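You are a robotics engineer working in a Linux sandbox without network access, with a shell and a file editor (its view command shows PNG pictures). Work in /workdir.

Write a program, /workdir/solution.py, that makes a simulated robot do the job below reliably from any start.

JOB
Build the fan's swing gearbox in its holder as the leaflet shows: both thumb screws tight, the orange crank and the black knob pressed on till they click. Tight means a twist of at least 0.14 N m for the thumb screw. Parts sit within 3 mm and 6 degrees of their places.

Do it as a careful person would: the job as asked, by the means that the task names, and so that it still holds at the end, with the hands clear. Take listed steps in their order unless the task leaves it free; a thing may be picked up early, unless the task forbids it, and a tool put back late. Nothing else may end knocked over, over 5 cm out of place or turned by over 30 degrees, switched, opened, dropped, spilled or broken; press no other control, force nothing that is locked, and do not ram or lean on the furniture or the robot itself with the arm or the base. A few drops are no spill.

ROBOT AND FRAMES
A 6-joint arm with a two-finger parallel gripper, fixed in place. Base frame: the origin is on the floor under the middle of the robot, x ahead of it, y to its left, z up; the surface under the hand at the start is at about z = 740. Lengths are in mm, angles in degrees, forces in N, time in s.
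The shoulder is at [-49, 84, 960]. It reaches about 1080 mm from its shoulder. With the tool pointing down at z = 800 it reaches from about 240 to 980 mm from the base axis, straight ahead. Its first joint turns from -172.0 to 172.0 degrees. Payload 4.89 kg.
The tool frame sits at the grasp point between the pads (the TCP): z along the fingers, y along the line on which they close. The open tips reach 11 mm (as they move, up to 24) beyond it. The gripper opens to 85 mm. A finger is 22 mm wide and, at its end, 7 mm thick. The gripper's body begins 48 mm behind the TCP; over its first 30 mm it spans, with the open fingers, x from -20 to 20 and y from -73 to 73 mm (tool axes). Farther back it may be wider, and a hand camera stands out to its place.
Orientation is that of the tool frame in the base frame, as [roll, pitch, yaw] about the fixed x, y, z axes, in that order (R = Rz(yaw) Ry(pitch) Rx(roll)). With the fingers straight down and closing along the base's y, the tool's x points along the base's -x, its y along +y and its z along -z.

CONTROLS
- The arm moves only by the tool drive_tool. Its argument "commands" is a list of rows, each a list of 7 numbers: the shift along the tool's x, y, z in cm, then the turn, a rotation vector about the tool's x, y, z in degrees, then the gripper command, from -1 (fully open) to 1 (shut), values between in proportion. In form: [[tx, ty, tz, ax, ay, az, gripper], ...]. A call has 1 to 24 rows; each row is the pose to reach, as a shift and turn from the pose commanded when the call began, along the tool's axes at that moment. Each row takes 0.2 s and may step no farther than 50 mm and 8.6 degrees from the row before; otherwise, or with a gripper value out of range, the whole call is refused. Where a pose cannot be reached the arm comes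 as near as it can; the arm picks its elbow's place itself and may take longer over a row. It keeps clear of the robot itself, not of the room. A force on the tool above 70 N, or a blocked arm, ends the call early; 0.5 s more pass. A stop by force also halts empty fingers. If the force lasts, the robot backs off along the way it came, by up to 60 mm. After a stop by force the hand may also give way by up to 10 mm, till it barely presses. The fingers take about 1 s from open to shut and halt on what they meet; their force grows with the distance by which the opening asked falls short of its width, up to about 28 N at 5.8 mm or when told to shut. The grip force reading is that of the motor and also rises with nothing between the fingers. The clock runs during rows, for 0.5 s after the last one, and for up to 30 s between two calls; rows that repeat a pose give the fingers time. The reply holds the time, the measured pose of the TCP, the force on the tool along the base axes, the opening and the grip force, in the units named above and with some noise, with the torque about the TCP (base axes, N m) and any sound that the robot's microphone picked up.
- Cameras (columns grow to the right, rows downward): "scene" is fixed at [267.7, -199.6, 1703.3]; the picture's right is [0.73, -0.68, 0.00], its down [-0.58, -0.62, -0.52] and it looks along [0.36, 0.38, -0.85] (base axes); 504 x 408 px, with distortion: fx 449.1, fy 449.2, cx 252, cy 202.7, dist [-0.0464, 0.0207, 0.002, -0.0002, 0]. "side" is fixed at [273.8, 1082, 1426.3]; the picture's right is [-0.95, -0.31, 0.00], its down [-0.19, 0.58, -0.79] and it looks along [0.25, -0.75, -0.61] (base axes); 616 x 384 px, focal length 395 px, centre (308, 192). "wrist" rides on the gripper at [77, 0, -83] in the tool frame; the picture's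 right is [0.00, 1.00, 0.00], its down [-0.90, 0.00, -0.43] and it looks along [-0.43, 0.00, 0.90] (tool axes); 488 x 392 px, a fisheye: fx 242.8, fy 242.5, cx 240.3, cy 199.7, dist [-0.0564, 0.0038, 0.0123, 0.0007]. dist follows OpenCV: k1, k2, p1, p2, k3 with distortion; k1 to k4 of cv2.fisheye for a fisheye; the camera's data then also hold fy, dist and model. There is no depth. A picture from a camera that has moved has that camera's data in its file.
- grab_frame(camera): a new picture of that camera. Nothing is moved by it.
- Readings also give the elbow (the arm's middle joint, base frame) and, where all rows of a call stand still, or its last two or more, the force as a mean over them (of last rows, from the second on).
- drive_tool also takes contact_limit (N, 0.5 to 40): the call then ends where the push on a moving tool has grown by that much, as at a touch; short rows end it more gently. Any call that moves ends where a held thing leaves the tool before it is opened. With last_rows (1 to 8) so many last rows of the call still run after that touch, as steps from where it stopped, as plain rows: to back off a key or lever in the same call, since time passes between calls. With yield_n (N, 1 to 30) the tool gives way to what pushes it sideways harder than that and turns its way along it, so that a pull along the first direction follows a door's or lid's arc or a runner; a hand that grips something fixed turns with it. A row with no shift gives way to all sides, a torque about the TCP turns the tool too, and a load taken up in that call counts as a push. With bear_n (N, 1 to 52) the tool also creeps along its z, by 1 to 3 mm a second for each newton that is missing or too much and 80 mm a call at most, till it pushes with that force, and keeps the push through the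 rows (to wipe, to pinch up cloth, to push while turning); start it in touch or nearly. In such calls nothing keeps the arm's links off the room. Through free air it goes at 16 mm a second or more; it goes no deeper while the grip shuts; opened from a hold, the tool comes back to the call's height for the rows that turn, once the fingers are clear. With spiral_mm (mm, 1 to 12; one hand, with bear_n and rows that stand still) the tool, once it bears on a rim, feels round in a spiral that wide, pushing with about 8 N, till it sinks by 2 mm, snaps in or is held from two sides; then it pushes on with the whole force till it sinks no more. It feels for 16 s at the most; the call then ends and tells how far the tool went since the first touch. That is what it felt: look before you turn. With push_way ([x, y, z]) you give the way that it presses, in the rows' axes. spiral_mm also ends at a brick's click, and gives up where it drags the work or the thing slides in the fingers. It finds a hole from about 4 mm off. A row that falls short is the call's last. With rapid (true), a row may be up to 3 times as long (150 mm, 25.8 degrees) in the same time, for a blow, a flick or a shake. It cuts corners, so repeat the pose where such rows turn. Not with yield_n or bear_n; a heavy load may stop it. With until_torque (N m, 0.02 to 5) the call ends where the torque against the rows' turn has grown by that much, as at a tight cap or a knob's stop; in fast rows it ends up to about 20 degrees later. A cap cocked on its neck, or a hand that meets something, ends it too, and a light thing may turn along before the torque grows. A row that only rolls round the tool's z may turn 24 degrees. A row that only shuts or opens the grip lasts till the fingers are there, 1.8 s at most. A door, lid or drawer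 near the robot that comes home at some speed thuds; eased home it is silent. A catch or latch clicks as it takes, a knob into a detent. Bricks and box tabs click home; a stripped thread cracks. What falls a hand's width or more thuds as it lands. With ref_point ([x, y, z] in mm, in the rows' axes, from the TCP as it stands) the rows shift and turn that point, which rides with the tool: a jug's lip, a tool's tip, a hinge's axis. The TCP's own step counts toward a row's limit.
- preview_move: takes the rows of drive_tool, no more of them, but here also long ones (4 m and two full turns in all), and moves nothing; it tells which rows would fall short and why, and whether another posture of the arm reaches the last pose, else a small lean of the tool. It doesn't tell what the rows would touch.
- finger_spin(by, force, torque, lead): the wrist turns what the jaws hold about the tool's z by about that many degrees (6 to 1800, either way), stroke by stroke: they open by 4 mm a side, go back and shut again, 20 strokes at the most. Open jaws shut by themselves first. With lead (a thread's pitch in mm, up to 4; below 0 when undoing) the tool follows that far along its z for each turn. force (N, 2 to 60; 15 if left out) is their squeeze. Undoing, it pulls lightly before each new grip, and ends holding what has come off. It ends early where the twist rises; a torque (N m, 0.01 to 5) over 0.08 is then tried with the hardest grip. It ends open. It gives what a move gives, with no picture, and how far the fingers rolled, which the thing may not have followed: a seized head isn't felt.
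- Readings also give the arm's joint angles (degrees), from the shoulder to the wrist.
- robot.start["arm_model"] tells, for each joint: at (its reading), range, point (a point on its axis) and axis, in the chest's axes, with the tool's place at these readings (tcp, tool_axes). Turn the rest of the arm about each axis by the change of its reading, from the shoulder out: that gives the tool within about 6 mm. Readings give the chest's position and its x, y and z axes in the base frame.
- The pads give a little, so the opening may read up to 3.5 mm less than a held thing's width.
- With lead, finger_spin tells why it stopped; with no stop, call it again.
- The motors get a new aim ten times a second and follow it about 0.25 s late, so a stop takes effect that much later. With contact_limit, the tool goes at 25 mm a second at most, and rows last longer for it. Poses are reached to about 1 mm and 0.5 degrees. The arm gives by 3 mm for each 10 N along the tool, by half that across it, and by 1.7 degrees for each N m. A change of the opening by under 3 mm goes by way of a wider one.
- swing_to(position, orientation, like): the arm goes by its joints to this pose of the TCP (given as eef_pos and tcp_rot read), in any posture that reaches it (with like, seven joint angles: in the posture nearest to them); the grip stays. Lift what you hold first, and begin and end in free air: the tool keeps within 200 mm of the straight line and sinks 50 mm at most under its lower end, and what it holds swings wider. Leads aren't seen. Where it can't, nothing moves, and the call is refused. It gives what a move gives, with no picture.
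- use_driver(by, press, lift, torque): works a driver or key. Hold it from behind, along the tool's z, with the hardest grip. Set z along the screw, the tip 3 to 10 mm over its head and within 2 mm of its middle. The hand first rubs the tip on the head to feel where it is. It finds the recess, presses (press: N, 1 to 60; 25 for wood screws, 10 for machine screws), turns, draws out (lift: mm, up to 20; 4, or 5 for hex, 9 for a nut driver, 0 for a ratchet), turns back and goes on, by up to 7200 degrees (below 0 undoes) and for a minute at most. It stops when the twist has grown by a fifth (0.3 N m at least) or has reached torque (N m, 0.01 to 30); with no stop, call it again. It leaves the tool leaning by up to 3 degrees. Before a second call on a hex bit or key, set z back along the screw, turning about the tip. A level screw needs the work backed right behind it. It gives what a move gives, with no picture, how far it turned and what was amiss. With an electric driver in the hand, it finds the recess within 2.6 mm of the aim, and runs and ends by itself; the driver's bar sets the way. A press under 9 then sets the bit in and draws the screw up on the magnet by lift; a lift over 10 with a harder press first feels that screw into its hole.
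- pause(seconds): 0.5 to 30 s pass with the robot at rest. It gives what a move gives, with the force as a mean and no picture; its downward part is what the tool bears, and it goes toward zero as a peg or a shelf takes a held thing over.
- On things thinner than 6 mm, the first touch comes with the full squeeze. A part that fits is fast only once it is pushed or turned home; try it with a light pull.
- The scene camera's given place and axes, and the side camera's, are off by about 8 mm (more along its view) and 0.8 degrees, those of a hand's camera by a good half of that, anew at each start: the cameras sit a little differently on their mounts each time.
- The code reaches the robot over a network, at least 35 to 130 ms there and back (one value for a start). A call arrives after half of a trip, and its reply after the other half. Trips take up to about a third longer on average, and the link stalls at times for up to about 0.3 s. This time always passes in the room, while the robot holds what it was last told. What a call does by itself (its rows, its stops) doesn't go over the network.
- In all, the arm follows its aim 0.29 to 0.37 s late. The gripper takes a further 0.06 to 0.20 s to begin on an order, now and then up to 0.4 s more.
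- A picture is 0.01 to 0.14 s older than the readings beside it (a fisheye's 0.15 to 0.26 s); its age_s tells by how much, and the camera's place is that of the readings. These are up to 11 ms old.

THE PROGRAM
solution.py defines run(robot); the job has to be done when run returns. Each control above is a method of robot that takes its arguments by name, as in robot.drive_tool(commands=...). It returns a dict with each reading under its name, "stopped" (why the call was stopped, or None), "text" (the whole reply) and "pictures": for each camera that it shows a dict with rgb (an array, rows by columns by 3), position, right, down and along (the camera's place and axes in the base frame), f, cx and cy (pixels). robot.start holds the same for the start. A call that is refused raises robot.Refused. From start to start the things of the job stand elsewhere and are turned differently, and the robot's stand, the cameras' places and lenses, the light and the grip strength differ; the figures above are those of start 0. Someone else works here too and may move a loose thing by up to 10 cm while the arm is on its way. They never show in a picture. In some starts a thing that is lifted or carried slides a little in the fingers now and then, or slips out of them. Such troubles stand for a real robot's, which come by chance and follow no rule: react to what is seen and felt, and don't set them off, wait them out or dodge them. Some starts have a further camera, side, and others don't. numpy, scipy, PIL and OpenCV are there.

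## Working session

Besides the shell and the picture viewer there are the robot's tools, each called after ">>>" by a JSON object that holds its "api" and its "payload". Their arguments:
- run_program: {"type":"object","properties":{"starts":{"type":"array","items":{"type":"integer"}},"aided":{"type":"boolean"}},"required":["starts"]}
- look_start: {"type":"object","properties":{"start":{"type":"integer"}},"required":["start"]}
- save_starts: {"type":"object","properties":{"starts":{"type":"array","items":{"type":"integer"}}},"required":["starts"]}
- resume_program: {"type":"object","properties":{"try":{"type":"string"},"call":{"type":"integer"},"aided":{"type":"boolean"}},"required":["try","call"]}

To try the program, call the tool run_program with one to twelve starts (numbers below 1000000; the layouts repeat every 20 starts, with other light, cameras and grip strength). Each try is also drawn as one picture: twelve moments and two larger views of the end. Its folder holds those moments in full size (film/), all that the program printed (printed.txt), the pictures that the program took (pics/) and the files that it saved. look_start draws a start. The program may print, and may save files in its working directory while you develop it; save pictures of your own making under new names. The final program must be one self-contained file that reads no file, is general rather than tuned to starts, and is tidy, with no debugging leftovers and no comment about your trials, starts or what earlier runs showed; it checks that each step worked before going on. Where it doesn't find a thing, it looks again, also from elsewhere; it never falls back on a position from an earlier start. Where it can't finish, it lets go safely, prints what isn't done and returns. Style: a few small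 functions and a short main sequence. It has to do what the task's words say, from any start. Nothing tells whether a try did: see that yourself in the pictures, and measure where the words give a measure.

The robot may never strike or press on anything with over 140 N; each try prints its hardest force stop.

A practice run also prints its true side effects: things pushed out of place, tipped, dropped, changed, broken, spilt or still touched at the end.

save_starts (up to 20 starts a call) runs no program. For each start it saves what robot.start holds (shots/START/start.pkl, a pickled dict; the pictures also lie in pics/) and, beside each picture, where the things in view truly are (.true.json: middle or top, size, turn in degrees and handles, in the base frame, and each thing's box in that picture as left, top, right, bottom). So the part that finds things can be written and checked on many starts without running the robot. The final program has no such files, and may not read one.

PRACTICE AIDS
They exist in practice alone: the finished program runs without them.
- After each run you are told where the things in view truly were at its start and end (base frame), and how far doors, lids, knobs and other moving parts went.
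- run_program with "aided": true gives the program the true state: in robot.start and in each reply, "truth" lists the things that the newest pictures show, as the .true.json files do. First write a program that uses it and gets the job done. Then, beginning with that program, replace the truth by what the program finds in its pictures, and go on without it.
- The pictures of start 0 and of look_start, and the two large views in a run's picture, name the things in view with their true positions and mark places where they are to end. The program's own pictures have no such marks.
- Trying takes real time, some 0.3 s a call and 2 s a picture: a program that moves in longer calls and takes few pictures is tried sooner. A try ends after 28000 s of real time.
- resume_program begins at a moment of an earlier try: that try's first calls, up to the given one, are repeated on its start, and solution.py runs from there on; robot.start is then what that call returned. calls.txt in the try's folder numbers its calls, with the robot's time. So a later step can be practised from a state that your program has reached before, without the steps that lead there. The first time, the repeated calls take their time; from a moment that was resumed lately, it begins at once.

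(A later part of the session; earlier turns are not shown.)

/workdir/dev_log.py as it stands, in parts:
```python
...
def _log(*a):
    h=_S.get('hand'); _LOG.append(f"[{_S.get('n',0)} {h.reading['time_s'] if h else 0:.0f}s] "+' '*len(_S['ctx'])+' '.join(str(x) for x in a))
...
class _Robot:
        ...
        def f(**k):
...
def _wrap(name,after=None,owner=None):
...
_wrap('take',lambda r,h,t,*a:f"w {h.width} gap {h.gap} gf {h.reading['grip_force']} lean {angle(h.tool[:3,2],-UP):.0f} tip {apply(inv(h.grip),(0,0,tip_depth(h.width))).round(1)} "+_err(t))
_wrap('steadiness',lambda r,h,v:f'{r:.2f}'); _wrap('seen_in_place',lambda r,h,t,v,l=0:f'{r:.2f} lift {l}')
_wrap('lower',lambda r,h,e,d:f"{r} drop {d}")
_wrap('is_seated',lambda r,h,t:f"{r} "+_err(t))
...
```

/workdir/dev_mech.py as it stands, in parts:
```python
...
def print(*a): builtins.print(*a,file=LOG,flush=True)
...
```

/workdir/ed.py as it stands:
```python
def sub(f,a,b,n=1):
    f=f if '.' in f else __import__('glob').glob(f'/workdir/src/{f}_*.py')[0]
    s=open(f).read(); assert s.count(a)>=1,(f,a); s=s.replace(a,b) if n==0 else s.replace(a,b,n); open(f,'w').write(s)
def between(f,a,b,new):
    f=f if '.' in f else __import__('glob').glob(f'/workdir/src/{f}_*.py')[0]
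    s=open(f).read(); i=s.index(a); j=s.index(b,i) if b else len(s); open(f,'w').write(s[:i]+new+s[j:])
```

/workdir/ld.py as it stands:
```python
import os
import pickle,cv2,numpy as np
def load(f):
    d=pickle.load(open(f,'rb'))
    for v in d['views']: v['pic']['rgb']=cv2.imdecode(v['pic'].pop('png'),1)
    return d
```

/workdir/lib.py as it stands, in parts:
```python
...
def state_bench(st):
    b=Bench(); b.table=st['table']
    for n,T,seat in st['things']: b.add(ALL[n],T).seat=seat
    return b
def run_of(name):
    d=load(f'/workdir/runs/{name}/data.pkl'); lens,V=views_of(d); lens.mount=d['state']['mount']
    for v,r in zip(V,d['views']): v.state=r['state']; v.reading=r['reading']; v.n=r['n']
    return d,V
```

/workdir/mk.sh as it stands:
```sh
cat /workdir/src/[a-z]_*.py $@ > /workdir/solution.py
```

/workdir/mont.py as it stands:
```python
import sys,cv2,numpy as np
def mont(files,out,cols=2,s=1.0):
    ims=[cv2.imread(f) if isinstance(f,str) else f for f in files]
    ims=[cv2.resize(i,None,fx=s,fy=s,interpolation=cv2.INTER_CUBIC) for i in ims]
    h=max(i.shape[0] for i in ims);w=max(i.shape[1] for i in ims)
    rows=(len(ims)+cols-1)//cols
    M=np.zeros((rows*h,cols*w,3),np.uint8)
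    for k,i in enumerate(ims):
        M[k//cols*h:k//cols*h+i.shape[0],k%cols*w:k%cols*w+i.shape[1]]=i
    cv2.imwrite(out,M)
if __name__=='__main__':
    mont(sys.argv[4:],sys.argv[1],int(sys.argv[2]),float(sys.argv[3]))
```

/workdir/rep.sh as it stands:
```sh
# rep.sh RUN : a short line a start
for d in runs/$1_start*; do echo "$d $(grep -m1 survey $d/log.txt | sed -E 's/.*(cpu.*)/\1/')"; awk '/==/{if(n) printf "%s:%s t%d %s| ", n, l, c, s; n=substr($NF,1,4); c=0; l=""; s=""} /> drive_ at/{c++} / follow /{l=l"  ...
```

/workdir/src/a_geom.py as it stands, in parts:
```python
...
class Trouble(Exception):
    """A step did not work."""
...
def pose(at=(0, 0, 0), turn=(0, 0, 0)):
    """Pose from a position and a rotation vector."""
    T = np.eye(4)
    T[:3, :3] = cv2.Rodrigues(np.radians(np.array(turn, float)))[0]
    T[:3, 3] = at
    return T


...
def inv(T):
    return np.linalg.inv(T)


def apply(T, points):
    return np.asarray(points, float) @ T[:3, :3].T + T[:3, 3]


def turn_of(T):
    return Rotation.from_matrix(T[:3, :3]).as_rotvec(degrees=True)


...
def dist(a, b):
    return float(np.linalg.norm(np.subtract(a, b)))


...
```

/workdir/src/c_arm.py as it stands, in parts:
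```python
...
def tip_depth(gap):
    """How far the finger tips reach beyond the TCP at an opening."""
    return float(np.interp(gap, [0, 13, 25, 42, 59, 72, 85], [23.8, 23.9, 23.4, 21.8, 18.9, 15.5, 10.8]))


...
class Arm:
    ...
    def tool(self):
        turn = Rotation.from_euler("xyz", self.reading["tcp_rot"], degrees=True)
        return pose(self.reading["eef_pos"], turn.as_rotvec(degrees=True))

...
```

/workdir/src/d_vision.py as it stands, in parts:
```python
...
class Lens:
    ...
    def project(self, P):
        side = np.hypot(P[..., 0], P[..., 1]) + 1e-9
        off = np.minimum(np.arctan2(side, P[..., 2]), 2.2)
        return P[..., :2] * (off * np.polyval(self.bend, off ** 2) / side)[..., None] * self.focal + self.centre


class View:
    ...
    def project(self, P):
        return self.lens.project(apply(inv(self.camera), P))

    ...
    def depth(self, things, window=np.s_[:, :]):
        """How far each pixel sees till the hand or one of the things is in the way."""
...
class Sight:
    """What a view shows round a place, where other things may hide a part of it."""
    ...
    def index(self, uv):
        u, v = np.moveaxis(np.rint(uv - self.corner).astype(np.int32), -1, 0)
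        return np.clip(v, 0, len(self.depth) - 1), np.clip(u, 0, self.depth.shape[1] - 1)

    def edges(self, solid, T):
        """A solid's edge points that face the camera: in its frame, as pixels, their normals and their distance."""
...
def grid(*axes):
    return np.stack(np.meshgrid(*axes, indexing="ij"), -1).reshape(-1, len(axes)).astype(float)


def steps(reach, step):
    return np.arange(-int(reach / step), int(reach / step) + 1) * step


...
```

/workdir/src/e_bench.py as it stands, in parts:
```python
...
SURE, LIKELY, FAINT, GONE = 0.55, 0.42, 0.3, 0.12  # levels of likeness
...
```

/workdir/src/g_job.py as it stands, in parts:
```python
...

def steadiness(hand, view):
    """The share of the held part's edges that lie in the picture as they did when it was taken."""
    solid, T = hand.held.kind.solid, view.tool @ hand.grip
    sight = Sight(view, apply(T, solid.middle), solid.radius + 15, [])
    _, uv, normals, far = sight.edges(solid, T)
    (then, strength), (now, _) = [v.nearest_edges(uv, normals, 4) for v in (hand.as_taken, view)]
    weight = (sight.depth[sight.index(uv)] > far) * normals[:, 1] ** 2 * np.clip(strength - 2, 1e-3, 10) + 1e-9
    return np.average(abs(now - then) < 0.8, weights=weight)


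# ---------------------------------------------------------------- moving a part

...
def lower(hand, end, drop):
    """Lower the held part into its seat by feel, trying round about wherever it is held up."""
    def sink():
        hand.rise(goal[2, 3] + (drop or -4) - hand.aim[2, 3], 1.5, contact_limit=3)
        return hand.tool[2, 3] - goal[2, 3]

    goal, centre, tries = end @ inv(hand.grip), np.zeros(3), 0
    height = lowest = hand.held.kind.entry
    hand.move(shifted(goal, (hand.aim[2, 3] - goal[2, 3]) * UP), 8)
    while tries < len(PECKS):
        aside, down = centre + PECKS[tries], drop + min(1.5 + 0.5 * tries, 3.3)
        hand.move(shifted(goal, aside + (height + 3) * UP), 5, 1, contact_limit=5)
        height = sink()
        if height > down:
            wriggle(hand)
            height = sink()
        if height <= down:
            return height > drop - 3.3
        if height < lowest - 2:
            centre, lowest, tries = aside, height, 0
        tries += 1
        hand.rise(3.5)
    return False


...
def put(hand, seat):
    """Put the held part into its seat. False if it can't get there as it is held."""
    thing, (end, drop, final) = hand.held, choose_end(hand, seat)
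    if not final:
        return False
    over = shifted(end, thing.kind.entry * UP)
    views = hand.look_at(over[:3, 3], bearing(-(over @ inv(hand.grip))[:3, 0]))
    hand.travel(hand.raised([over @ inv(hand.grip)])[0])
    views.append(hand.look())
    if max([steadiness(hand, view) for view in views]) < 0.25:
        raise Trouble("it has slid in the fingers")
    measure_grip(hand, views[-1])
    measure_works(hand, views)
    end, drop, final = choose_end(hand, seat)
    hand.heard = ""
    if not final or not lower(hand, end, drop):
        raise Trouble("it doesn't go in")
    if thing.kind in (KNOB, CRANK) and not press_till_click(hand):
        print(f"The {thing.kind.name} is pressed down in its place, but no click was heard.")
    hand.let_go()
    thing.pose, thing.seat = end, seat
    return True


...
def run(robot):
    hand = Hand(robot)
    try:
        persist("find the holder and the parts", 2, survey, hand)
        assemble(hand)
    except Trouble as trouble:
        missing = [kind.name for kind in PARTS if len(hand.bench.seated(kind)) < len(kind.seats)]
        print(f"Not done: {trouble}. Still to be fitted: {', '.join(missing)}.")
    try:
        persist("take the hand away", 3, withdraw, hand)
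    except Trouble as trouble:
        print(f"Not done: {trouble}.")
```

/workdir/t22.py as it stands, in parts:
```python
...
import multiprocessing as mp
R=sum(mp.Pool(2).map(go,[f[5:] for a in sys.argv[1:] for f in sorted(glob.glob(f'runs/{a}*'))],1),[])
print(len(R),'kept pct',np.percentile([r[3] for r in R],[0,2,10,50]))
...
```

```bash
cd /workdir && cat src/d_vision.py src/e_bench.py
```

```text
# ---------------------------------------------------------------- pictures

TABLE_RGB = np.array([86.0, 134.0, 139.0], np.float32)
COLOURS = {  # ranges of hue, saturation and brightness
    "table": [((174, 200), (0.24, 0.7), (40, 999))],
    "grey": [((-99, 399), (-1, 0.2), (50, 999))],
    "black": [((-99, 399), (-1, 0.18), (-99, 130)), ((165, 205), (0, 2), (-99, 55))],
    "red": [((-15, 15), (0.33, 2), (30, 999))],
    "orange": [((17, 33), (0.57, 2), (40, 999))],
    "wood": [((21, 36), (0.33, 0.65), (40, 999))],
    "brass": [((35, 125), (0.24, 2), (20, 999)), ((28, 40), (0.7, 2), (20, 999))],
    "yellow": [((44, 75), (0.38, 2), (40, 999))],
    "green": [((125, 169), (0.35, 2), (5, 999))],
    "blue": [((205, 240), (0.22, 2), (25, 999))],
}


class Lens:
    """The hand camera: its fisheye and its place on the tool."""

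    def __init__(self, picture, tool):
        self.focal, self.centre = np.array([picture["f"], picture["fy"]]), np.array([picture["cx"], picture["cy"]])
        self.bend = np.r_[picture["dist"][::-1], 1]
        self.mount = inv(tool) @ self.told(picture)
        self.told_turn = self.mount[:3, :3].copy()
        rows, columns = np.indices(picture["rgb"].shape[:2])
        self.rays = self.ray(np.dstack([columns, rows]))

    @staticmethod
    def told(picture):
        axes = Rotation.from_matrix(np.array([picture[k] for k in ("right", "down", "along")]).T)
        return pose(picture["position"], axes.as_rotvec(degrees=True))

    def ray(self, uv):
        flat, table = (uv - self.centre) / self.focal, np.linspace(0, 2.2, 200)
        off = np.interp(np.linalg.norm(flat, axis=-1, keepdims=True), table * np.polyval(self.bend, table ** 2), table)
        return np.concatenate([unit(flat) * np.sin(off), np.cos(off)], -1)

    def project(self, P):
        side = np.hypot(P[..., 0], P[..., 1]) + 1e-9
        off = np.minimum(np.arctan2(side, P[..., 2]), 2.2)
        return P[..., :2] * (off * np.polyval(self.bend, off ** 2) / side)[..., None] * self.focal + self.centre


class View:
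    """A picture of the hand camera, with its colours balanced on the table."""

    def __init__(self, lens, picture, tcp, gap):
        self.lens, self.raw, self.gap = lens, picture["rgb"], gap
        self.tool = pose(tcp)
        self.tool[:3, :3] = lens.told(picture)[:3, :3] @ lens.told_turn.T
        some = self.raw[::4, ::4].reshape(-1, 3).astype(np.float32)
        teal = some[(some[:, 1:].min(1) > 1.1 * some[:, 0] + 8) & (some[:, 2] < 1.4 * some[:, 1])]
        self.rgb = self.raw * (TABLE_RGB / np.median(teal if len(teal) > 100 else some + 1, axis=0))

    @property
    def camera(self):
        return self.tool @ self.lens.mount

    @property
    def eye(self):
        return self.camera[:3, 3]

    def project(self, P):
        return self.lens.project(apply(inv(self.camera), P))

    def coloured(self, colour, window=np.s_[:, :]):
        """How well each pixel has the colour, from 0 to 1."""
        hsv = cv2.cvtColor(cv2.GaussianBlur(self.rgb[window], (0, 0), 0.6), cv2.COLOR_RGB2HSV)
        hsv[..., 0] = (hsv[..., 0] + 60) % 360 - 60
        inside = [np.minimum(hsv - lo, hi - hsv) / [5, 0.08, 20] for lo, hi in map(np.transpose, COLOURS[colour])]
        return np.float32(np.clip(np.max(np.min(inside, 3), 0) + 0.5, 0, 1))

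    @functools.lru_cache(200)
    def patches(self, colour):
        """The pixels of a colour that lie over the table."""
        table, over = ndimage.binary_erosion(self.coloured("table") > 0.5, iterations=4), np.zeros(self.rgb.shape[:2])
        if table.any():
            cv2.fillConvexPoly(over, cv2.convexHull(np.int32(np.argwhere(table)[:, ::-1])), 1)
        return ndimage.binary_opening(ndimage.binary_closing(over * self.coloured(colour) > 0.5), np.ones((3, 3)))

    def shows_table(self, points):
        """How well the bare table is seen at each of the points."""
        bare = self.coloured("table") * (self.depth([]) > 5e3)
        return ndimage.map_coordinates(bare, self.project(points).T[::-1], order=1)

    def window(self, points, rim=3):
        uv, size = self.project(points), np.array(self.rgb.shape[1::-1])
        lo = np.clip(uv.min(0).astype(int) - rim, 0, size - 2)
        hi = np.clip(uv.max(0).astype(int) + rim + 1, lo + 2, size)
        return np.s_[lo[1]:hi[1], lo[0]:hi[0]]

    def depth(self, things, window=np.s_[:, :]):
        """How far each pixel sees till the hand or one of the things is in the way."""
        depth = np.zeros(self.rgb.shape[:2], np.float32)
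        depth[window] = np.where(self.lens.rays[window][..., 2] > 0.47, 1e4, 0)
        for solid, T in [(hand_solid(round(self.gap, 1)), self.tool)] + [(t.kind.solid, t.pose) for t in things]:
            part = self.window(apply(T, solid.points))
            open_, camera = depth[part] > 0, inv(T) @ self.camera
            if open_.any():
                hits = solid.cast(camera[:3, 3], self.lens.rays[part][open_] @ camera[:3, :3].T)
                depth[part][open_] = np.minimum(depth[part][open_], hits)
        return depth[window]

    def nearest_edges(self, uv, normals, reach):
        """Along each normal: how many pixels off the likeliest edge lies, and its strength."""
        steps = np.arange(-reach - 1, reach + 1.01, 0.25)
        line = uv[:, None] + steps[:, None] * normals[:, None]
        aside = (normals[:, ::-1] * [1, -1])[:, None]
        profile = sum(cv2.remap(self.rgb, np.float32(line + k * aside), None, cv2.INTER_CUBIC) for k in (-1, 0, 1))
        slope = np.linalg.norm(ndimage.gaussian_filter1d(profile, 2, axis=1, order=1, mode="nearest"), axis=2) * 4 / 3
        before, here, after = slope[:, :-2], slope[:, 1:-1], slope[:, 2:]
        peaks = (here >= before) & (here > after) & (abs(steps[1:-1]) <= reach)
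        merit = peaks * np.sqrt(here) * np.exp(-(steps[1:-1] / reach) ** 2)
        best = np.arange(len(uv)), merit.argmax(1)
        shift = (before - after)[best] / np.minimum((before - 2 * here + after)[best], -1e-6) / 8
        return (steps[1:-1][best[1]] + shift) * peaks[best], here[best] * peaks[best]


class Sight:
    """What a view shows round a place, where other things may hide a part of it."""

    def __init__(self, view, centre, radius, others):
        self.view, self.centre = view, centre
        self.scale = view.lens.focal[0] / dist(centre, view.eye)
        self.window = view.window(centre + radius * unit(list(itertools.product((-1, 0, 1), repeat=3))))
        self.corner = np.array([self.window[1].start, self.window[0].start])
        self.depth = ndimage.minimum_filter(view.depth(others, self.window), 3, mode="constant")
        self.maps = {}

    def index(self, uv):
        u, v = np.moveaxis(np.rint(uv - self.corner).astype(np.int32), -1, 0)
        return np.clip(v, 0, len(self.depth) - 1), np.clip(u, 0, self.depth.shape[1] - 1)

    def edges(self, solid, T):
        """A solid's edge points that face the camera: in its frame, as pixels, their normals and their distance."""
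        eye = apply(inv(T), self.view.eye)
        P, tangents = solid.outline(eye)
        far = np.linalg.norm(P - eye, axis=1)
        shown = solid.cast(eye, unit(P - eye)) > far - 0.7
        uv, ahead = self.view.project(apply(T, [P[shown], (P + 0.1 * tangents)[shown]]))
        return P[shown], uv, unit(ahead - uv)[:, ::-1] * [1, -1], far[shown] - 3

    def evidence(self, colour, grain):
        """Maps from 0 to 1: edges in eight directions, the colour, and its absence."""
        if (colour, grain) not in self.maps:
            blur = max(0.6, grain * self.scale / 2)
            smooth = cv2.GaussianBlur(np.sqrt(self.view.rgb[self.window] + 10), (0, 0), blur)
            down, right = np.gradient(smooth, axis=(0, 1))
            slopes = np.array([np.linalg.norm(right * np.cos(a) + down * np.sin(a), axis=2) for a in np.arange(8) * np.pi / 8])
            slopes = np.maximum(slopes - np.roll(slopes, 4, 0), 0) * np.hypot(blur, 1)
            nearby = ndimage.maximum_filter(slopes.max(0), 2 * int(blur + 1.5) + 1)
            tint = self.view.coloured(colour, self.window)
            self.maps[colour, grain] = np.float32([*np.minimum(slopes / (0.3 + 0.5 * nearby), 1), tint, 1 - tint])
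        return self.maps[colour, grain]

    def likeness(self, kind, T, shifts, grain):
        """How well the picture agrees with the thing at T, for each of the shifts; 1 at best."""
        P, uv, normals, far = self.edges(kind.solid, T)
        layers = np.rint(np.arctan2(normals[:, 1], normals[:, 0]) * 8 / np.pi).astype(int) % 8
        aside = max(1.5, 1.2 * grain * self.scale) * normals[::2]
        beside = np.vstack([uv[::2] + aside, uv[::2] - aside])
        camera = inv(T) @ self.view.camera
        outside = np.isinf(kind.solid.cast(camera[:3, 3], self.view.lens.ray(beside) @ camera[:3, :3].T))
        layers, far = np.r_[layers, 8 + outside], np.r_[far, far[::2], far[::2]]
        group = np.maximum(layers - 7, 0)
        middle = apply(T, kind.solid.middle)
        slide = self.view.project(middle + shifts) - self.view.project(middle)
        where = self.index(np.vstack([uv, beside]) + slide[:, None])
        shown = self.depth[where] > far + (shifts @ unit(middle - self.view.eye))[:, None]
        values = np.where(shown, self.evidence(kind.colour, grain)[(layers, *where)], np.array([0.35, 0.5, 0.8])[group])
        return (values @ (1 / np.bincount(group)[group]) - 1) / 2


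def fit_edges(solid, sights, place, doubt, reaches):
    """Find the x (about 0, give or take doubt) for which the solid at place(x, view) lies on the pictures' edges."""
    x, prior = np.zeros(len(doubt)), np.diag(1 / np.square(doubt))
    for reach in reaches:
        rows = []
        for sight in sights:
            view = sight.view
            P, uv, normals, far = sight.edges(solid, place(x, view))
            moved = [view.project(apply(place(x + e, view), P)) for e in 1e-3 * np.eye(len(x))]
            off, strength = view.nearest_edges(uv, normals, reach)
            rows.append(np.c_[((moved - uv) * normals).sum(2).T * 1e3, off, strength][sight.depth[sight.index(uv)] > far])
        J, (off, strength) = np.vstack(rows)[:, :-2], np.vstack(rows)[:, -2:].T
        step = 0 * x
        for _ in range(6):
            weight = np.clip((strength - 2) / 12, 0, 1) / (1 + ((off - J @ step) / (0.45 * reach)) ** 2) ** 2
            step = np.linalg.solve(J.T @ (J * weight[:, None]) + prior, J.T @ (weight * off) - prior @ x)
        x = x + step
    return x


def calibrate(lens, views, holder):
    """Correct the camera's mount from views of the holder; gives the holder's pose."""
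    def place(x, view):
        return view.camera @ inv(view.camera @ pose(x[:3], x[3:6])) @ holder @ yawed(x[6:9], x[9])

    sights = [Sight(view, holder[:3, 3], 120, []) for view in views]
    x = fit_edges(PLATE, sights, place, [5, 5, 5, 1, 1, 1, 10, 10, 3, 5], (14, 14, 10, 10, 7, 5, 3, 2, 1.5, 1.2, 1))
    lens.mount = lens.mount @ pose(x[:3], x[3:6])
    return holder @ yawed(x[6:9], x[9])


def refine(kind, T, sights, doubt, axes=np.eye(4), pivot=None, reach=2.0):
    """Fit a pose closely; doubt is along and about the given axes. Gives (likeness, pose)."""
    frame = pose(apply(T, kind.solid.middle if pivot is None else pivot), turn_of(axes))

    def place(x, view=None):
        return frame @ pose(x[:3], x[3:]) @ inv(frame) @ T

    reaches = np.geomspace(max(reach * max(s.scale for s in sights), 2), 1.3, 4 + int(reach / 1.5))
    T = place(fit_edges(kind.solid, sights, place, doubt, reaches))
    return float(np.mean([s.likeness(kind, T, np.zeros((1, 3)), 0.8) for s in sights])), T


def grid(*axes):
    return np.stack(np.meshgrid(*axes, indexing="ij"), -1).reshape(-1, len(axes)).astype(float)


def steps(reach, step):
    return np.arange(-int(reach / step), int(reach / step) + 1) * step


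def best_places(kind, sights, poses, shifts, grain):
    """Each pose at the shift that suits it best, the likeliest first."""
    found = []
    for T in poses:
        likeness = np.mean([s.likeness(kind, T, shifts, grain) for s in sights], 0)
        found.append((likeness.max(), shifted(T, shifts[likeness.argmax()])))
    return sorted(found, key=lambda f: -f[0])


# ---------------------------------------------------------------- what is where

SURE, LIKELY, FAINT, GONE = 0.55, 0.42, 0.3, 0.12  # levels of likeness


class Thing:
    def __init__(self, kind, T):
        self.kind, self.pose, self.seat = kind, T, None

    @property
    def middle(self):
        return apply(self.pose, self.kind.solid.middle)


def tidy(kind, T):
    """The same placement, told as upright as can be; a lathed part's y is level."""
    T = max(T @ kind.twins, key=lambda T: round(T[2, 2], 3))
    return T @ yawed((0, 0, 0), bearing(-T[2])) if kind.lathed else T


def at_rest(kind, T, level):
    """The nearest pose in which the part lies on a surface at that level."""
    T = tidy(kind, T)
    up, middle = max((T[:3, :3] @ rest[2, :3] for rest in kind.rests), key=lambda v: v[2]), apply(T, kind.solid.middle)
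    T = pose(middle, unit(np.cross(up, UP)) * angle(up, UP)) @ pose(-middle) @ T
    return shifted(T, (level - apply(T, kind.solid.points)[:, 2].min()) * UP)


def turned_by_mark(mark, T, sights, yaws, reach):
    """T, turned by that yaw at which its mark shows best."""
    shifts = grid(steps(reach, 2), steps(reach, 2), [0])
    return max((T @ yawed((0, 0, 0), yaw) for yaw in yaws), key=lambda T: best_places(mark, sights, [T], shifts, 1 + reach / 6)[0][0])


class Bench:
    """The table and the things on it, as far as the pictures have shown them."""

    def __init__(self):
        self.table, self.things = 740.0, []

    def add(self, kind, T):
        self.things.append(Thing(kind, T))
        return self.things[-1]

    def loose(self, kind):
        return [t for t in self.things if t.kind is kind and t.seat is None]

    def seated(self, kind):
        return [t for t in self.things if t.kind is kind and t.seat is not None]

    def room(self, centres, radii, skip=(), enough=25.0):
        """How far each ball is from the nearest thing, up to enough; the table doesn't count."""
        P, radii = centres.reshape(-1, 3), np.broadcast_to(radii, centres.shape[:-1]).ravel()
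        room, (x, y, z) = np.full(len(P), enough), P.T.copy()
        for thing in self.things:
            outline = apply(thing.pose, thing.kind.solid.corners)
            near = np.flatnonzero(z - radii < outline[:, 2].max() + enough)
            aside = np.hypot(x[near] - outline[:, 0].mean(), y[near] - outline[:, 1].mean()) - radii[near]
            near = near[aside < thing.kind.solid.radius + enough]
            if len(near) and thing not in skip:
                room[near] = np.minimum(room[near], thing.kind.solid.distance(apply(inv(thing.pose), P[near])) - radii[near])
        return room.reshape(centres.shape[:-1])

    def sights(self, views, centre, radius, skip=None, most=3):
        """The nearest views in which the hand doesn't hide the place."""
        def shows(view):
            return np.median(view.depth([], view.window([centre], 8))) > dist(centre, view.eye)

        near = itertools.islice(filter(shows, sorted(views, key=lambda v: dist(v.eye, centre))), most)
        return [Sight(view, centre, radius, [t for t in self.things if t is not skip]) for view in near]

    def spots(self, kind, views, rests):
        """Unexplained patches of the kind's colour, those of its size first: places, each with the slant to the eye."""
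        known = [t for t in self.things if t.kind.colour == kind.colour or t.kind not in (HOLDER, CASE, COVER, *RESTS)]
        areas = [cv2.contourArea(cv2.convexHull(np.float32(apply(rest, kind.solid.points)[:, :2]))) for rest in rests]
        found = []
        for view in views:
            patches = ndimage.label(view.patches(kind.colour) & (ndimage.minimum_filter(view.depth(known), 5) > 5e3))[0]
            for label in 1 + np.flatnonzero(np.bincount(patches.ravel())[1:] > 15):
                ways = view.lens.rays[patches == label] @ view.camera[:3, :3].T
                slant = ways.mean(0) / min(ways[:, 2].mean(), -0.1)
                place = view.eye + slant * (self.table + 10 - view.eye[2])
                far = dist(place, view.eye)
                misfit = abs(np.log(len(ways) * (far / view.lens.focal[0]) ** 2 / np.array(areas))).min()
                if misfit < 1.3 and np.hypot(*slant[:2]) < 1.6:
                    found.append((misfit + np.log(far), place, slant))
        spots = []
        for _, place, slant in sorted(found, key=lambda f: f[0]):
            if all(dist(place, p) > 0.3 * kind.solid.radius + 5 + 10 * np.hypot(*slant[:2]) for p, _ in spots):
                spots.append((place, slant))
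        return spots

    def match(self, kind, views, place, slant, rests):
        """The best way for the kind to lie at a spot, as (likeness, pose)."""
        radius = kind.solid.radius
        grain, sights = max(1.5, radius / 14), self.sights(views, place, 1.5 * radius + 25)
        poses = [at_rest(kind, yawed((0, 0, 0), yaw) @ rest, self.table) for rest in rests
                 for yaw in ([0] if kind.lathed and abs(rest[2, 2]) > 0.99 else np.arange(0, 360, 100 * grain / radius))]
        middles = [apply(T, kind.solid.middle) for T in poses]
        poses = [shifted(T, place + slant * (m[2] - place[2]) - m) for T, m in zip(poses, middles)]
        aside = steps(0.4 * radius + 2, grain)
        shifts = grid(aside, aside, np.arange(0, 21 if kind in PARTS else 1, max(3, 2 * grain))) @ [[1, 0, 0], [0, 1, 0], slant]
        rough = best_places(kind, sights, poses, shifts, grain)[:4] if sights else []
        fits = [self.fit(kind, T, sights, 1.5 * grain) for likeness, T in rough if likeness > FAINT]
        return max(fits, key=lambda f: f[0], default=(0, None))

    def oddness(self, kind, T, on_table):
        """What speaks against a pose: the part would hang in the air, or stick in something."""
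        points = apply(T, kind.solid.points)
        room = self.room(points, 0, self.loose(kind)).min()
        return 0.3 * (points[:, 2].min() < self.table - 1.5) + 0.14 * (room < -2.5) + 0.11 * (room > 3 and not on_table)

    def fit(self, kind, T, sights, reach):
        """Fit a pose closely: flat on the table, in its wooden rest, level on something, or leaning. Gives (likeness, pose)."""
        def attempt(start, lift, lean, odd):
            likeness, S = refine(kind, start, sights, [4, 4, lift, lean, lean, 15], reach=reach * (1 + lift / 2))
            return likeness - odd - (self.oddness(kind, S, start is flat) if kind in PARTS else 0), S

        flat = at_rest(kind, T, self.table)
        fits, height = [attempt(flat, FIXED, FIXED, 0)], (apply(T, kind.solid.middle) - apply(flat, kind.solid.middle))[2]
        if abs(height - PERCHES.get(kind, np.inf)) < 5:
            fits.append(attempt(shifted(flat, PERCHES[kind] * UP), FIXED, FIXED, -0.1))
        if kind in PARTS:
            fits += [attempt(shifted(flat, height * UP), 2, FIXED, 0.025), attempt(T, 2, 4, 0.05)]
        return max(fits, key=lambda f: f[0])

    def discover(self, kind, views, rests, least=LIKELY):
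        """Add the likeliest thing of the kind that the views show and that is not yet known."""
        best = 0, None
        for place, slant in self.spots(kind, views, rests):
            if best[0] < SURE:
                best = max(best, self.match(kind, views, place, slant, rests), key=lambda f: f[0])
        return self.add(kind, best[1]) if best[0] > least else None

    def follow(self, thing, views, reach):
        """Measure a loose thing anew, within reach of where it was. Gives its likeness."""
        kind, middle = thing.kind, thing.middle
        sights = self.sights(views, middle, kind.solid.radius + reach + 8, thing)
        if not sights:
            return 0
        turns = [0] if kind.lathed else [0, -8, 8, 180, 172, 188][:6 // len(kind.twins)]
        poses = [pose(middle, turn * thing.pose[:3, 2]) @ pose(-middle) @ thing.pose for turn in turns]
        rough = best_places(kind, sights, poses, grid(steps(reach, 1), steps(reach, 1), steps(2 * len(sights) - 2, 2)), 1.5)
        likeness, T = max((self.fit(kind, T, sights, 1.5) for _, T in rough[:3]), key=lambda f: f[0])
        if likeness > FAINT:
            thing.pose = turned_by_mark(PIN, T, sights, range(0, 360, 2), 0) if kind is CRANK else T
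        return likeness

    def discover_leaflet(self, holder, views):
        """The leaflet stands behind the holder, where its footprint hides the table from every view."""
        xs, ys = steps(800, 4), steps(600, 4)
        ground = apply(holder, grid(xs, ys, [PLATE.lo[2]]))
        bare = np.max([view.shows_table(ground) for view in views], 0).reshape(len(xs), len(ys))
        half = LEAFLET.solid.hi[0]
        outside, inside = [np.vstack([grid(steps(half, 20), [-rim], [0]), grid([-half - rim, half + rim], [15, 35, 55], [0])])
                           for rim in (6, -6)]
        places, found = grid(steps(400, 4), 280 + steps(180, 4), [0]), []
        for yaw in steps(20, 1):
            cells = [(places[:, None] + apply(yawed((800, 600, 0), yaw), rim)).T[:2] / 4 for rim in (outside, inside)]
            contrast = np.subtract(*[ndimage.map_coordinates(bare, c, order=1).mean(0) for c in cells])
            found.append((contrast.max(), holder @ yawed(places[contrast.argmax()], yaw)))
        contrast, T = max(found, key=lambda f: f[0])
        return self.add(LEAFLET, T @ pose(PLATE.lo[2] * UP, (-LEAFLET_LEAN, 0, 0))) if contrast > FAINT else None
```

```bash
cd /workdir && cat src/f_hand.py; cat lib.py mkres.py
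```

```text
# ---------------------------------------------------------------- the hand among the things

class Hand(Arm):
    """The arm with its camera, what it knows of the bench, and the part that it holds."""

    def __init__(self, robot):
        super().__init__(robot)
        self.bench, self.lens = Bench(), Lens(robot.start["pictures"]["wrist"], self.tool)
        self.held = self.grip = self.width = self.as_taken = self.holder = None
        self.failed_grasps = []

    def call(self, name, **arguments):
        stopped = super().call(name, **arguments)
        if self.held:
            self.held.pose = self.tool @ self.grip
            if self.gap < self.width - 4.5 or "left the tool" in (stopped or ""):
                self.held, self.aim = None, self.tool
                self.fingers(self.width + 10)
                raise Trouble("it slipped out of the fingers")
        return stopped

    def look(self):
        return View(self.lens, self.robot.grab_frame(camera="wrist")["pictures"]["wrist"], self.tool[:3, 3], self.gap)

    def room(self, poses, balls, skip, enough):
        """At each tool pose: the room toward the things, the room over the table, and the reach to spare."""
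        spare, _, wrist = self.postures(poses)
        centres = np.hstack([balls[:, :3] @ poses[:, :3, :3].transpose(0, 2, 1) + poses[:, None, :3, 3], wrist[..., :3]])
        radii = np.r_[balls[:, 3], wrist[0, :, 3]]
        return self.bench.room(centres, radii, [skip], enough).min(1), (centres[..., 2] - radii).min(1) - self.bench.table, spare

    def raised(self, poses):
        """The poses, each lifted till the hand and what it holds are well clear of everything."""
        gaps = np.linspace(self.gap, self.opening, 1 if self.held else 2 + int(abs(self.gap - self.opening) / 30))
        poses, balls = np.array(poses), np.vstack([hand_balls(round(gap)) for gap in gaps])
        if self.held:
            balls = np.vstack([balls, np.pad(apply(self.grip, self.held.kind.solid.points[::5]), [(0, 0), (0, 1)])])
        low = np.arange(len(poses))
        while len(low):
            room, height, _ = self.room(poses[low], balls, self.held, 17.0)
            lack = np.maximum(16 - room, 34 - height)
            low = low[lack > 0]
            poses[low, 2, 3] += lack[lack > 0] + 2
        return poses

    def route(self, stops, step):
        """Rows that lead up, over everything on the way through the stops, and down to the last; None if out of reach."""
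        fine = [T for a, b in zip([self.aim] + stops, stops) for T in self.line(a, b, step / 3, 2.5)]
        path = self.raised([self.aim] + fine)
        z, row = ndimage.maximum_filter1d(path[:, 2, 3], 5), np.arange(len(path))
        z = np.minimum(np.maximum.accumulate(z), np.maximum.accumulate(z[::-1])[::-1])
        path[:, 2, 3] = (z - 7 * abs(row - row[:, None])).max(1)
        if self.postures(path)[0].min() > -6:
            rows = self.line(self.aim, path[0], step / 2) + [path[1], *path[3:-2:3], *path[max(len(path) - 3, 1):]]
            return rows + self.line(path[-1], stops[-1], 18) + [stops[-1]] * 2

    def travel(self, goal):
        step, outward = 27 if self.held else 42, bearing(goal[:3, 3] - self.base)
        detour = hand_down(apply(yawed(self.base * [1, 1, 0], outward), (550, 0, self.bench.table + 60)), outward)
        rows = self.route([goal], step) or self.route([detour, goal], step)
        if not rows or not self.drive(rows):
            raise Trouble("the way is not free")

    def feasible(self, T):
        return self.raised([self.within_reach(self.raised([T])[0])])[0]

    def look_from(self, T):
        self.travel(self.feasible(T))
        return self.look()

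    def look_at(self, place, heading=None, asides=(0,)):
        """Looks from straight above, or from so far to the camera's side, with the hand turned as there is room."""
        def over(heading):
            return [hand_down(place, heading) @ pose((-self.lens.mount[0, 3], aside, -45)) for aside in asides]

        if heading is None:
            outward = bearing(place - self.base)
            heading = outward + min(steps(135, 45), key=lambda turn: abs(turn) / 6 + max(
                dist(T, self.feasible(T)) for T in over(outward + turn)))
        return [self.look_from(T) for T in over(heading)]

    def let_go(self, opening=0):
        self.held = None
        self.fingers(self.opening or max(opening, self.gap + 6))
        self.move(backed(self.aim, 20), 8)


# ---------------------------------------------------------------- choosing a grasp

@functools.lru_cache(None)
def holds(kind):
    """Ways to hold a part: (cost, the tool's pose in the part's frame, width). A firm, centred hold costs little."""
    found = []
    for (frame, width, patch), flip, pitch in itertools.product(kind.pinches, (0, 180)[:2 - kind.lathed], range(0, 360, 15)):
        axes = pose(turn=(0, 0, flip)) @ pose(turn=(0, pitch, 0))
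        P, weight = apply(inv(axes), patch), apply(inv(frame @ axes), kind.solid.middle)
        for x in P[:, 0].mean() + steps(np.ptp(P[:, 0]) / 2 + 8, 4):
            strip = P[abs(P[:, 0] - x) < 10.5]
            for depth in (2.5, 3.5, 4.5, 5.5, 7, 9, 12, 16, 22):
                tip = strip[:, 2].min() - 0.25 + depth
                touched, G = strip[strip[:, 2] < tip], frame @ axes @ pose((x, 0, tip - tip_depth(width)))
                spread, centre = np.linalg.norm(touched.std(0)), touched[:, 0].mean()
                if spread > 0.7 and tip < strip[:, 2].max() + 5:
                    levers = 0.12 * abs(centre - x) + 0.1 * abs(centre - weight[0]) + 0.03 * abs(weight[1])
                    found.append((3 / spread + 4 / depth + levers, G, width))
    return found


def alike(kind, T, step=15):
    """All the poses that place a part just as T does."""
    return [T @ twin @ yawed((0, 0, 0), spin) for twin in kind.twins for spin in range(0, 360 if kind.lathed else 1, step)]


def free_spot(hand, thing):
    """A place on the table with room round it, in easy reach and not far from the thing."""
    spots = apply(hand.holder, grid(steps(400, 20), np.arange(-280, 40, 20), [PLATE.lo[2]]))
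    room = np.minimum(hand.bench.room(spots, 0, [thing], 120.0), thing.kind.solid.radius + 50)
    awkward = np.maximum(abs(np.linalg.norm((spots - hand.base)[:, :2], axis=1) - 600) - 100, 0)
    return spots[np.argmax(room - 0.3 * awkward - 0.05 * np.linalg.norm(spots - thing.middle, axis=1))]


def destinations(hand, thing, target):
    """Where a part may be let go: poses, costs, heights over the resting place, and whether that is the target.

    Failing the target, it is set down on the table, turned as nearly as can be the way that it has to go in.
    """
    kind, spot, found = thing.kind, free_spot(hand, thing), []
    places = [] if target is None else [(T, 0, True) for T in alike(kind, target)]
    for rest in kind.rests:
        T = at_rest(kind, rest @ pose(-kind.solid.middle), 0)
        cost = 10 + min(angle((rest @ twin)[2, :3], kind.seats[0][2, :3]) for twin in kind.twins) / 6
        places += [(yawed(spot, yaw) @ S, cost, False) for S in alike(kind, T)[::12 if kind.lathed else 1] for yaw in range(0, 360, 30)]
    for (T, cost, final), drop in itertools.product(places, (0, 1, 2.5, 5, 8, 11, 14, 18, 24, 32)):
        if drop <= (kind.entry - 2.5 if final else 14):
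            found.append((shifted(T, drop * UP), cost + (drop > 0) * 2 + drop * (0.15 if final else 0.5), drop, final))
    return [np.array(column) for column in zip(*found)]


def lean_cost(z_parts):
    """The cost of a tool that leans, from the upward parts of its z axes."""
    lean = np.degrees(np.arccos(np.clip(-z_parts, -1, 1)))
    return np.where(lean < 72, lean / 20 + (lean / 35) ** 2, np.inf)


def room_on_part(kind, hold, balls, shifts):
    """The room between a part and the hand round it, for each of some shifts of the tool along its own axes."""
    return (kind.solid.distance(apply(hold, balls[:, :3] + shifts[:, None])) - balls[:, 3]).min(1)


def cheapest(hand, thing, places, hold, costs, gaps, bound):
    """The place of the part that costs least with this hold, once the hand's way to it is counted: (cost, index)."""
    tools = places @ hold
    spare, spin, _ = hand.postures(tools)
    costs = np.where(spare > 0, costs + lean_cost(tools[:, 2, 2]) + (spin / 200) ** 2, np.inf)
    for failed in hand.failed_grasps:
        costs += 6 * np.exp(-(((tools - failed) * [2, 2, 2, 0.1]) ** 2).sum((1, 2)))
    balls, order, best = np.vstack([hand_balls(gaps[0])[::2], hand_balls(gaps[1])]), np.argsort(costs), (bound, None)
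    for some in np.array_split(order, 1 + len(order) // 40):
        total = costs[some]
        for way in (0, 5, 11, 19, 30, 60):
            some, total = some[total < best[0]], total[total < best[0]]
            if len(some):
                poses = backed(tools[some], way)
                room, height, spare = hand.room(poses, balls, thing, 12.0)
                own = room_on_part(thing.kind, hold, hand_balls(gaps[1]), (inv(tools[some]) @ poses)[:, :3, 3])
                free = (room > 0.5) & (height > 0.7) & (spare > 0) & ((own > 0) | (way == 0))
                total = np.maximum(total, costs[some] + np.where(free, 3 / np.maximum(room, 0.5) - 0.25, np.inf))
        if len(some) and total.min() < best[0]:
            best = total.min(), some[total.argmin()]
    return best


def choose_grasp(hand, thing, target):
    """The tool pose and width with which to take a part, so that it can be put down as wanted."""
    kind, best, choice = thing.kind, 60.0, None
    lies, (ends, end_costs, _, _) = np.array(alike(kind, tidy(kind, thing.pose))), destinations(hand, thing, target)
    ranked = [(cost + lean_cost(lies[:, 2] @ G[:, 2]).min() + (lean_cost(ends[:, 2] @ G[:, 2]) + end_costs).min(), cost, G, width)
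              for cost, G, width in holds(kind) if (lies[:, 2] @ G[:, 2]).min() < -0.3]
    for least, cost, G, width in sorted(ranked, key=lambda r: r[0]):
        if least + 0.3 > best:
            break
        if room_on_part(kind, G, hand_balls(width + 6), np.zeros((1, 3))) < 0.9:
            continue
        taking, lie = cheapest(hand, thing, lies, G, cost, (width, width + 10), best)
        if lie is not None:
            total, end = cheapest(hand, thing, ends, G, taking + end_costs, (width, width + 6), best)
            if end is not None:
                best, choice = total, (lies[lie] @ G, width)
    if choice is None:
        raise Trouble("the fingers can't get at it")
    return choice
from ld import *
from mont import mont
import glob,time
for f in sorted(glob.glob('/workdir/src/[a-z]_*.py')): exec(compile(open(f).read(),f,'exec'))
np.set_printoptions(precision=2,suppress=True,linewidth=200)
def tool_of(r): return pose(r['eef_pos'],Rotation.from_euler('xyz',r['tcp_rot'],degrees=True).as_rotvec(degrees=True))
def views_of(d):
    v=d['views'][0]; lens=Lens(v['pic'],tool_of(v['reading'])); V=[]
    for v in d['views']:
        V.append(View(lens,v['pic'],v['reading']['eef_pos'],v['reading']['finger_gap'])); V[-1].tag=v['tag']; V[-1].truth=v['truth']
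    return lens,V
def crop(view,solid,T,n=240,world=None,text=None,pad=16,dots=True):
    sg=Sight(view,apply(T,solid.middle),solid.radius+5,world or []); P,uv,nn,far=sg.edges(solid,T); uv=uv[sg.depth[sg.index(uv)]>far]; al=view.project(apply(T,solid.points)); lo,hi=al.min(0),al.max(0); s=n/(max(hi-lo)+pad); o=(lo+hi)/2-n/2/s
    im=cv2.warpAffine(np.clip(view.rgb[...,::-1],0,255).astype(np.uint8),np.array([[s,0,-o[0]*s],[0,s,-o[1]*s]]),(n,n),flags=cv2.INTER_CUBIC)
    for p in uv[:len(uv)*dots]: cv2.circle(im,tuple(np.round((p-o)*s).astype(int).tolist()),1,(255,0,255),-1)
    if text: cv2.putText(im,text,(2,12),0,.42,(255,255,255),1,cv2.LINE_AA)
    return im
KIND={k.name:k for k in PARTS}
def true_pose(t):
    k=KIND[t['name']]; T=yawed(t['centre'],t['yaw'])
    if k is WORM: T=T@pose(turn=(90,0,0))
    elif t['tilt']>170: T=T@pose(turn=(0,180,0))
    return T@pose(-k.solid.middle-[0,0,.5*(k in(GEAR,SPINDLE))])
ALL={k.name:k for k in PARTS+RESTS+[HOLDER,LABEL,LEAFLET]}
def bench_of(f,lens=None):
    m,tb,th=pickle.load(open(f,'rb')); b=Bench(); b.table=tb
    if lens: lens.mount=m
    for n,T in th: b.add(ALL[n],T)
    return b
def state_bench(st):
    b=Bench(); b.table=st['table']
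    for n,T,seat in st['things']: b.add(ALL[n],T).seat=seat
    return b
def run_of(name):
    d=load(f'/workdir/runs/{name}/data.pkl'); lens,V=views_of(d); lens.mount=d['state']['mount']
    for v,r in zip(V,d['views']): v.state=r['state']; v.reading=r['reading']; v.n=r['n']
    return d,V
# mkres.py RUN VIEW body.py : builds solution.py that goes on from the state at that view; body defines go(hand)
import sys,pickle,base64,os,zlib
run,i,body=sys.argv[1],int(sys.argv[2]),sys.argv[3]
d=pickle.load(open(f'runs/{run}/data.pkl','rb')); v=d['views'][i]; s=int(run.split('start')[1].split('_')[0])
st=pickle.load(open(f'shots/{s%20}/start.pkl','rb'))
blob=base64.b64encode(zlib.compress(pickle.dumps(dict(state=v['state'],arm=st['arm_model'],gap=v['reading']['finger_gap']))))
open('/tmp/res.py','w').write(open('dev_log.py').read()+f'''
import base64,zlib
_B=pickle.loads(zlib.decompress(base64.b64decode({blob})))
def _run(robot):
    robot.start=dict(robot.start); robot.start.setdefault('arm_model',_B['arm']); robot.start['pictures']=robot.r.grab_frame(camera='wrist')['pictures']
    h=Hand(robot); st=_B['state']; K={{k.name:k for k in PARTS+RESTS+[HOLDER,LABEL,LEAFLET]}}
    h.lens.mount=st['mount']; h.holder=st['holder']; h.bench.table=st['table']; h.aim=st['aim']; h.opening=_B['gap']
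    for n,T,seat in st['things']: h.bench.add(K[n],T).seat=seat
    if st['held'] is not None: h.grip=st['grip']; h.width=st['width']; h.opening=0; h.held=h.bench.things[st['held']]; h.as_taken=h.look()
    go(h)
'''+open(body).read())
os.system('sh mk.sh /tmp/res.py'); print('resume at call',v['n'])
```

```bash
cd /workdir && cp -r src src_019 && cat > /tmp/e.py <<'EOF'
from ed import *
between('g','def steadiness','# ---------------------------------------------------------------- moving a part','''def measure_slide(hand, views):
    """Compare the held part with its picture as it was taken, and note it if it has slid between the pads."""
    solid, first = hand.held.kind.solid, hand.as_taken
    sight = Sight(first, apply(first.tool @ hand.grip, solid.middle), solid.radius + 15, [])
    P, uv, normals, far = sight.edges(solid, first.tool @ hand.grip)
    shown, pads = sight.depth[sight.index(uv)] > far, np.array([0, 0, tip_depth(hand.width) - 4])
    grips = [hand.grip] + [pose(pads - way * first.tool[2, :3], (0, swing, 0)) @ pose(-pads) @ hand.grip
                           for way, swing in grid(np.arange(0, 12.1, 0.5), steps(18, 3))]
    pixels = first.project(np.array([apply(first.tool @ grip, P[shown]) for grip in grips]))
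    then, *now = [view.slopes_across(pixels, normals[shown]) for view in [first] + views]
    likeness = (np.mean(now, 0) * then[0]).sum((1, 2)) / (then[0] ** 2).sum()
    if likeness.max() > max(LIKELY, likeness[0] + 0.25):
        hand.grip = grips[likeness.argmax()]


''')
sub('d','''    def nearest_edges(self''','''    def slopes_across(self, uv, normals):
        """For sets of points: the course of the picture's slope along their normals, at a common contrast."""
        smooth = cv2.GaussianBlur(np.sqrt(self.rgb + 10), (0, 0), 0.7)
        profile = np.stack([cv2.remap(smooth, np.float32(uv + k * normals), None, cv2.INTER_LINEAR) for k in steps(3, 1)], 2)
        slope = np.linalg.norm(np.diff(profile, axis=2), axis=3)
        slope -= slope.mean(2, keepdims=True)
        return slope / np.sqrt((slope ** 2).sum(2, keepdims=True) + 0.1)

    def nearest_edges(self''')
sub('g','''    if max([steadiness(hand, view) for view in views]) < 0.25:
        raise Trouble("it has slid in the fingers")
''','''    measure_slide(hand, views)
''')
sub('g','''        if height <= down:
            return height > drop - 3.3
''','''        if height <= down or "snap" in hand.heard:
            return height > drop - 3.3
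''')
sub('dev_log.py',"_wrap('steadiness',lambda r,h,v:f'{r:.2f}');","""_ms=measure_slide
def measure_slide(h,v):
    g=h.grip; _ms(h,v)
    if g is not h.grip: _log('SLID',(apply(h.grip,h.held.kind.solid.middle)-apply(g,h.held.kind.solid.middle)).round(1),turn_of(h.grip@inv(g)).round(0)); print('slid',h.held.kind.name)
""")
sub('dev_log.py',"\n _wrap('seen_in","\n_wrap('seen_in")
EOF
python /tmp/e.py 2>&1 || PYTHONPATH=. python /tmp/e.py
cat > t23.py <<'EOF'
from lib import *
import sys,types
def go(name):
    d,V=run_of(name); o=[]
    for i,v in enumerate(V):
        if v.tag[-1]=='put' and V[i-1].tag[-1]=='put' and V[i-2].tag[-1]=='take':
            b=state_bench(v.state); t=b.things[v.state['held']]; k=t.kind; g=v.state['grip']
            h=types.SimpleNamespace(held=t,grip=g,width=v.state['width'],as_taken=V[i-2]); t0=time.process_time()
            sg=Sight(V[i-2], apply(V[i-2].tool @ g, k.solid.middle), k.solid.radius + 15, []); P,uv,n,far=sg.edges(k.solid,V[i-2].tool@g); ns=(sg.depth[sg.index(uv)]>far).sum()
            measure_slide(h,V[i-1:i+1]); m=apply(v.tool@h.grip,k.solid.middle)
            c=[u for u in v.truth if u['name']==k.name]; u=min(c,key=lambda u:dist(u['centre'],m)) if c else dict(centre=m*np.nan,tilt=-1)
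            o.append((name,i,k.name,h.grip is not g,ns,(m-u['centre']).round(1),u['tilt'],round(time.process_time()-t0,2)))
    return o
import multiprocessing as mp
R=sum(mp.Pool(2).map(go,[f[5:] for a in sys.argv[1:] for f in sorted(glob.glob(f'runs/{a}*'))],1),[])
print(len(R),'min shown',sorted((r[4],r[2]) for r in R)[:6],max(r[-1] for r in R))
for r in R:
    if r[3] or abs(r[5]).max()>1.8: print(*r)
EOF
export OMP_NUM_THREADS=1 OPENBLAS_NUM_THREADS=1; python t23.py 018 019 016
```

```text
251 min shown [(np.int64(57), 'clutch spindle'), (np.int64(58), 'gear sleeve'), (np.int64(58), 'gear sleeve'), (np.int64(59), 'brass bush'), (np.int64(60), 'brass bush'), (np.int64(60), 'brass bush')] 0.45
019_start33 24 gear case True 653 [ 0.3 -0.1  0.4] 0 0.37
019_start33 121 thumb screw True 97 [-0.3  0.3  0.3] 2 0.07
016_start25 61 clutch spindle False 69 [ 0.6  0.7 -3.1] 1 0.06
016_start28 88 worm shaft False 122 [-0.2 -0.6 -2. ] 15 0.1
016_start29 93 worm shaft False 120 [-0.   0.5 -2.5] 45 0.1
```

```bash
cd /workdir && cat > /tmp/e.py <<'EOF'
from ed import *
sub('g','''        print(f"Not done: {trouble}. Still to be fitted: {', '.join(missing)}.")''','''        print(f"Not done: {trouble}. Parts still to be fitted: {', '.join(missing) or 'none'}.")''')
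EOF
PYTHONPATH=. python /tmp/e.py; sed -i 's#/steadiness/{if($5<0.4) s=s"!"$5}#/SLID/{s=s"SLID"}#' rep.sh; sh mk.sh dev_log.py; python -c "import solution"
```

```text
(no output)
```

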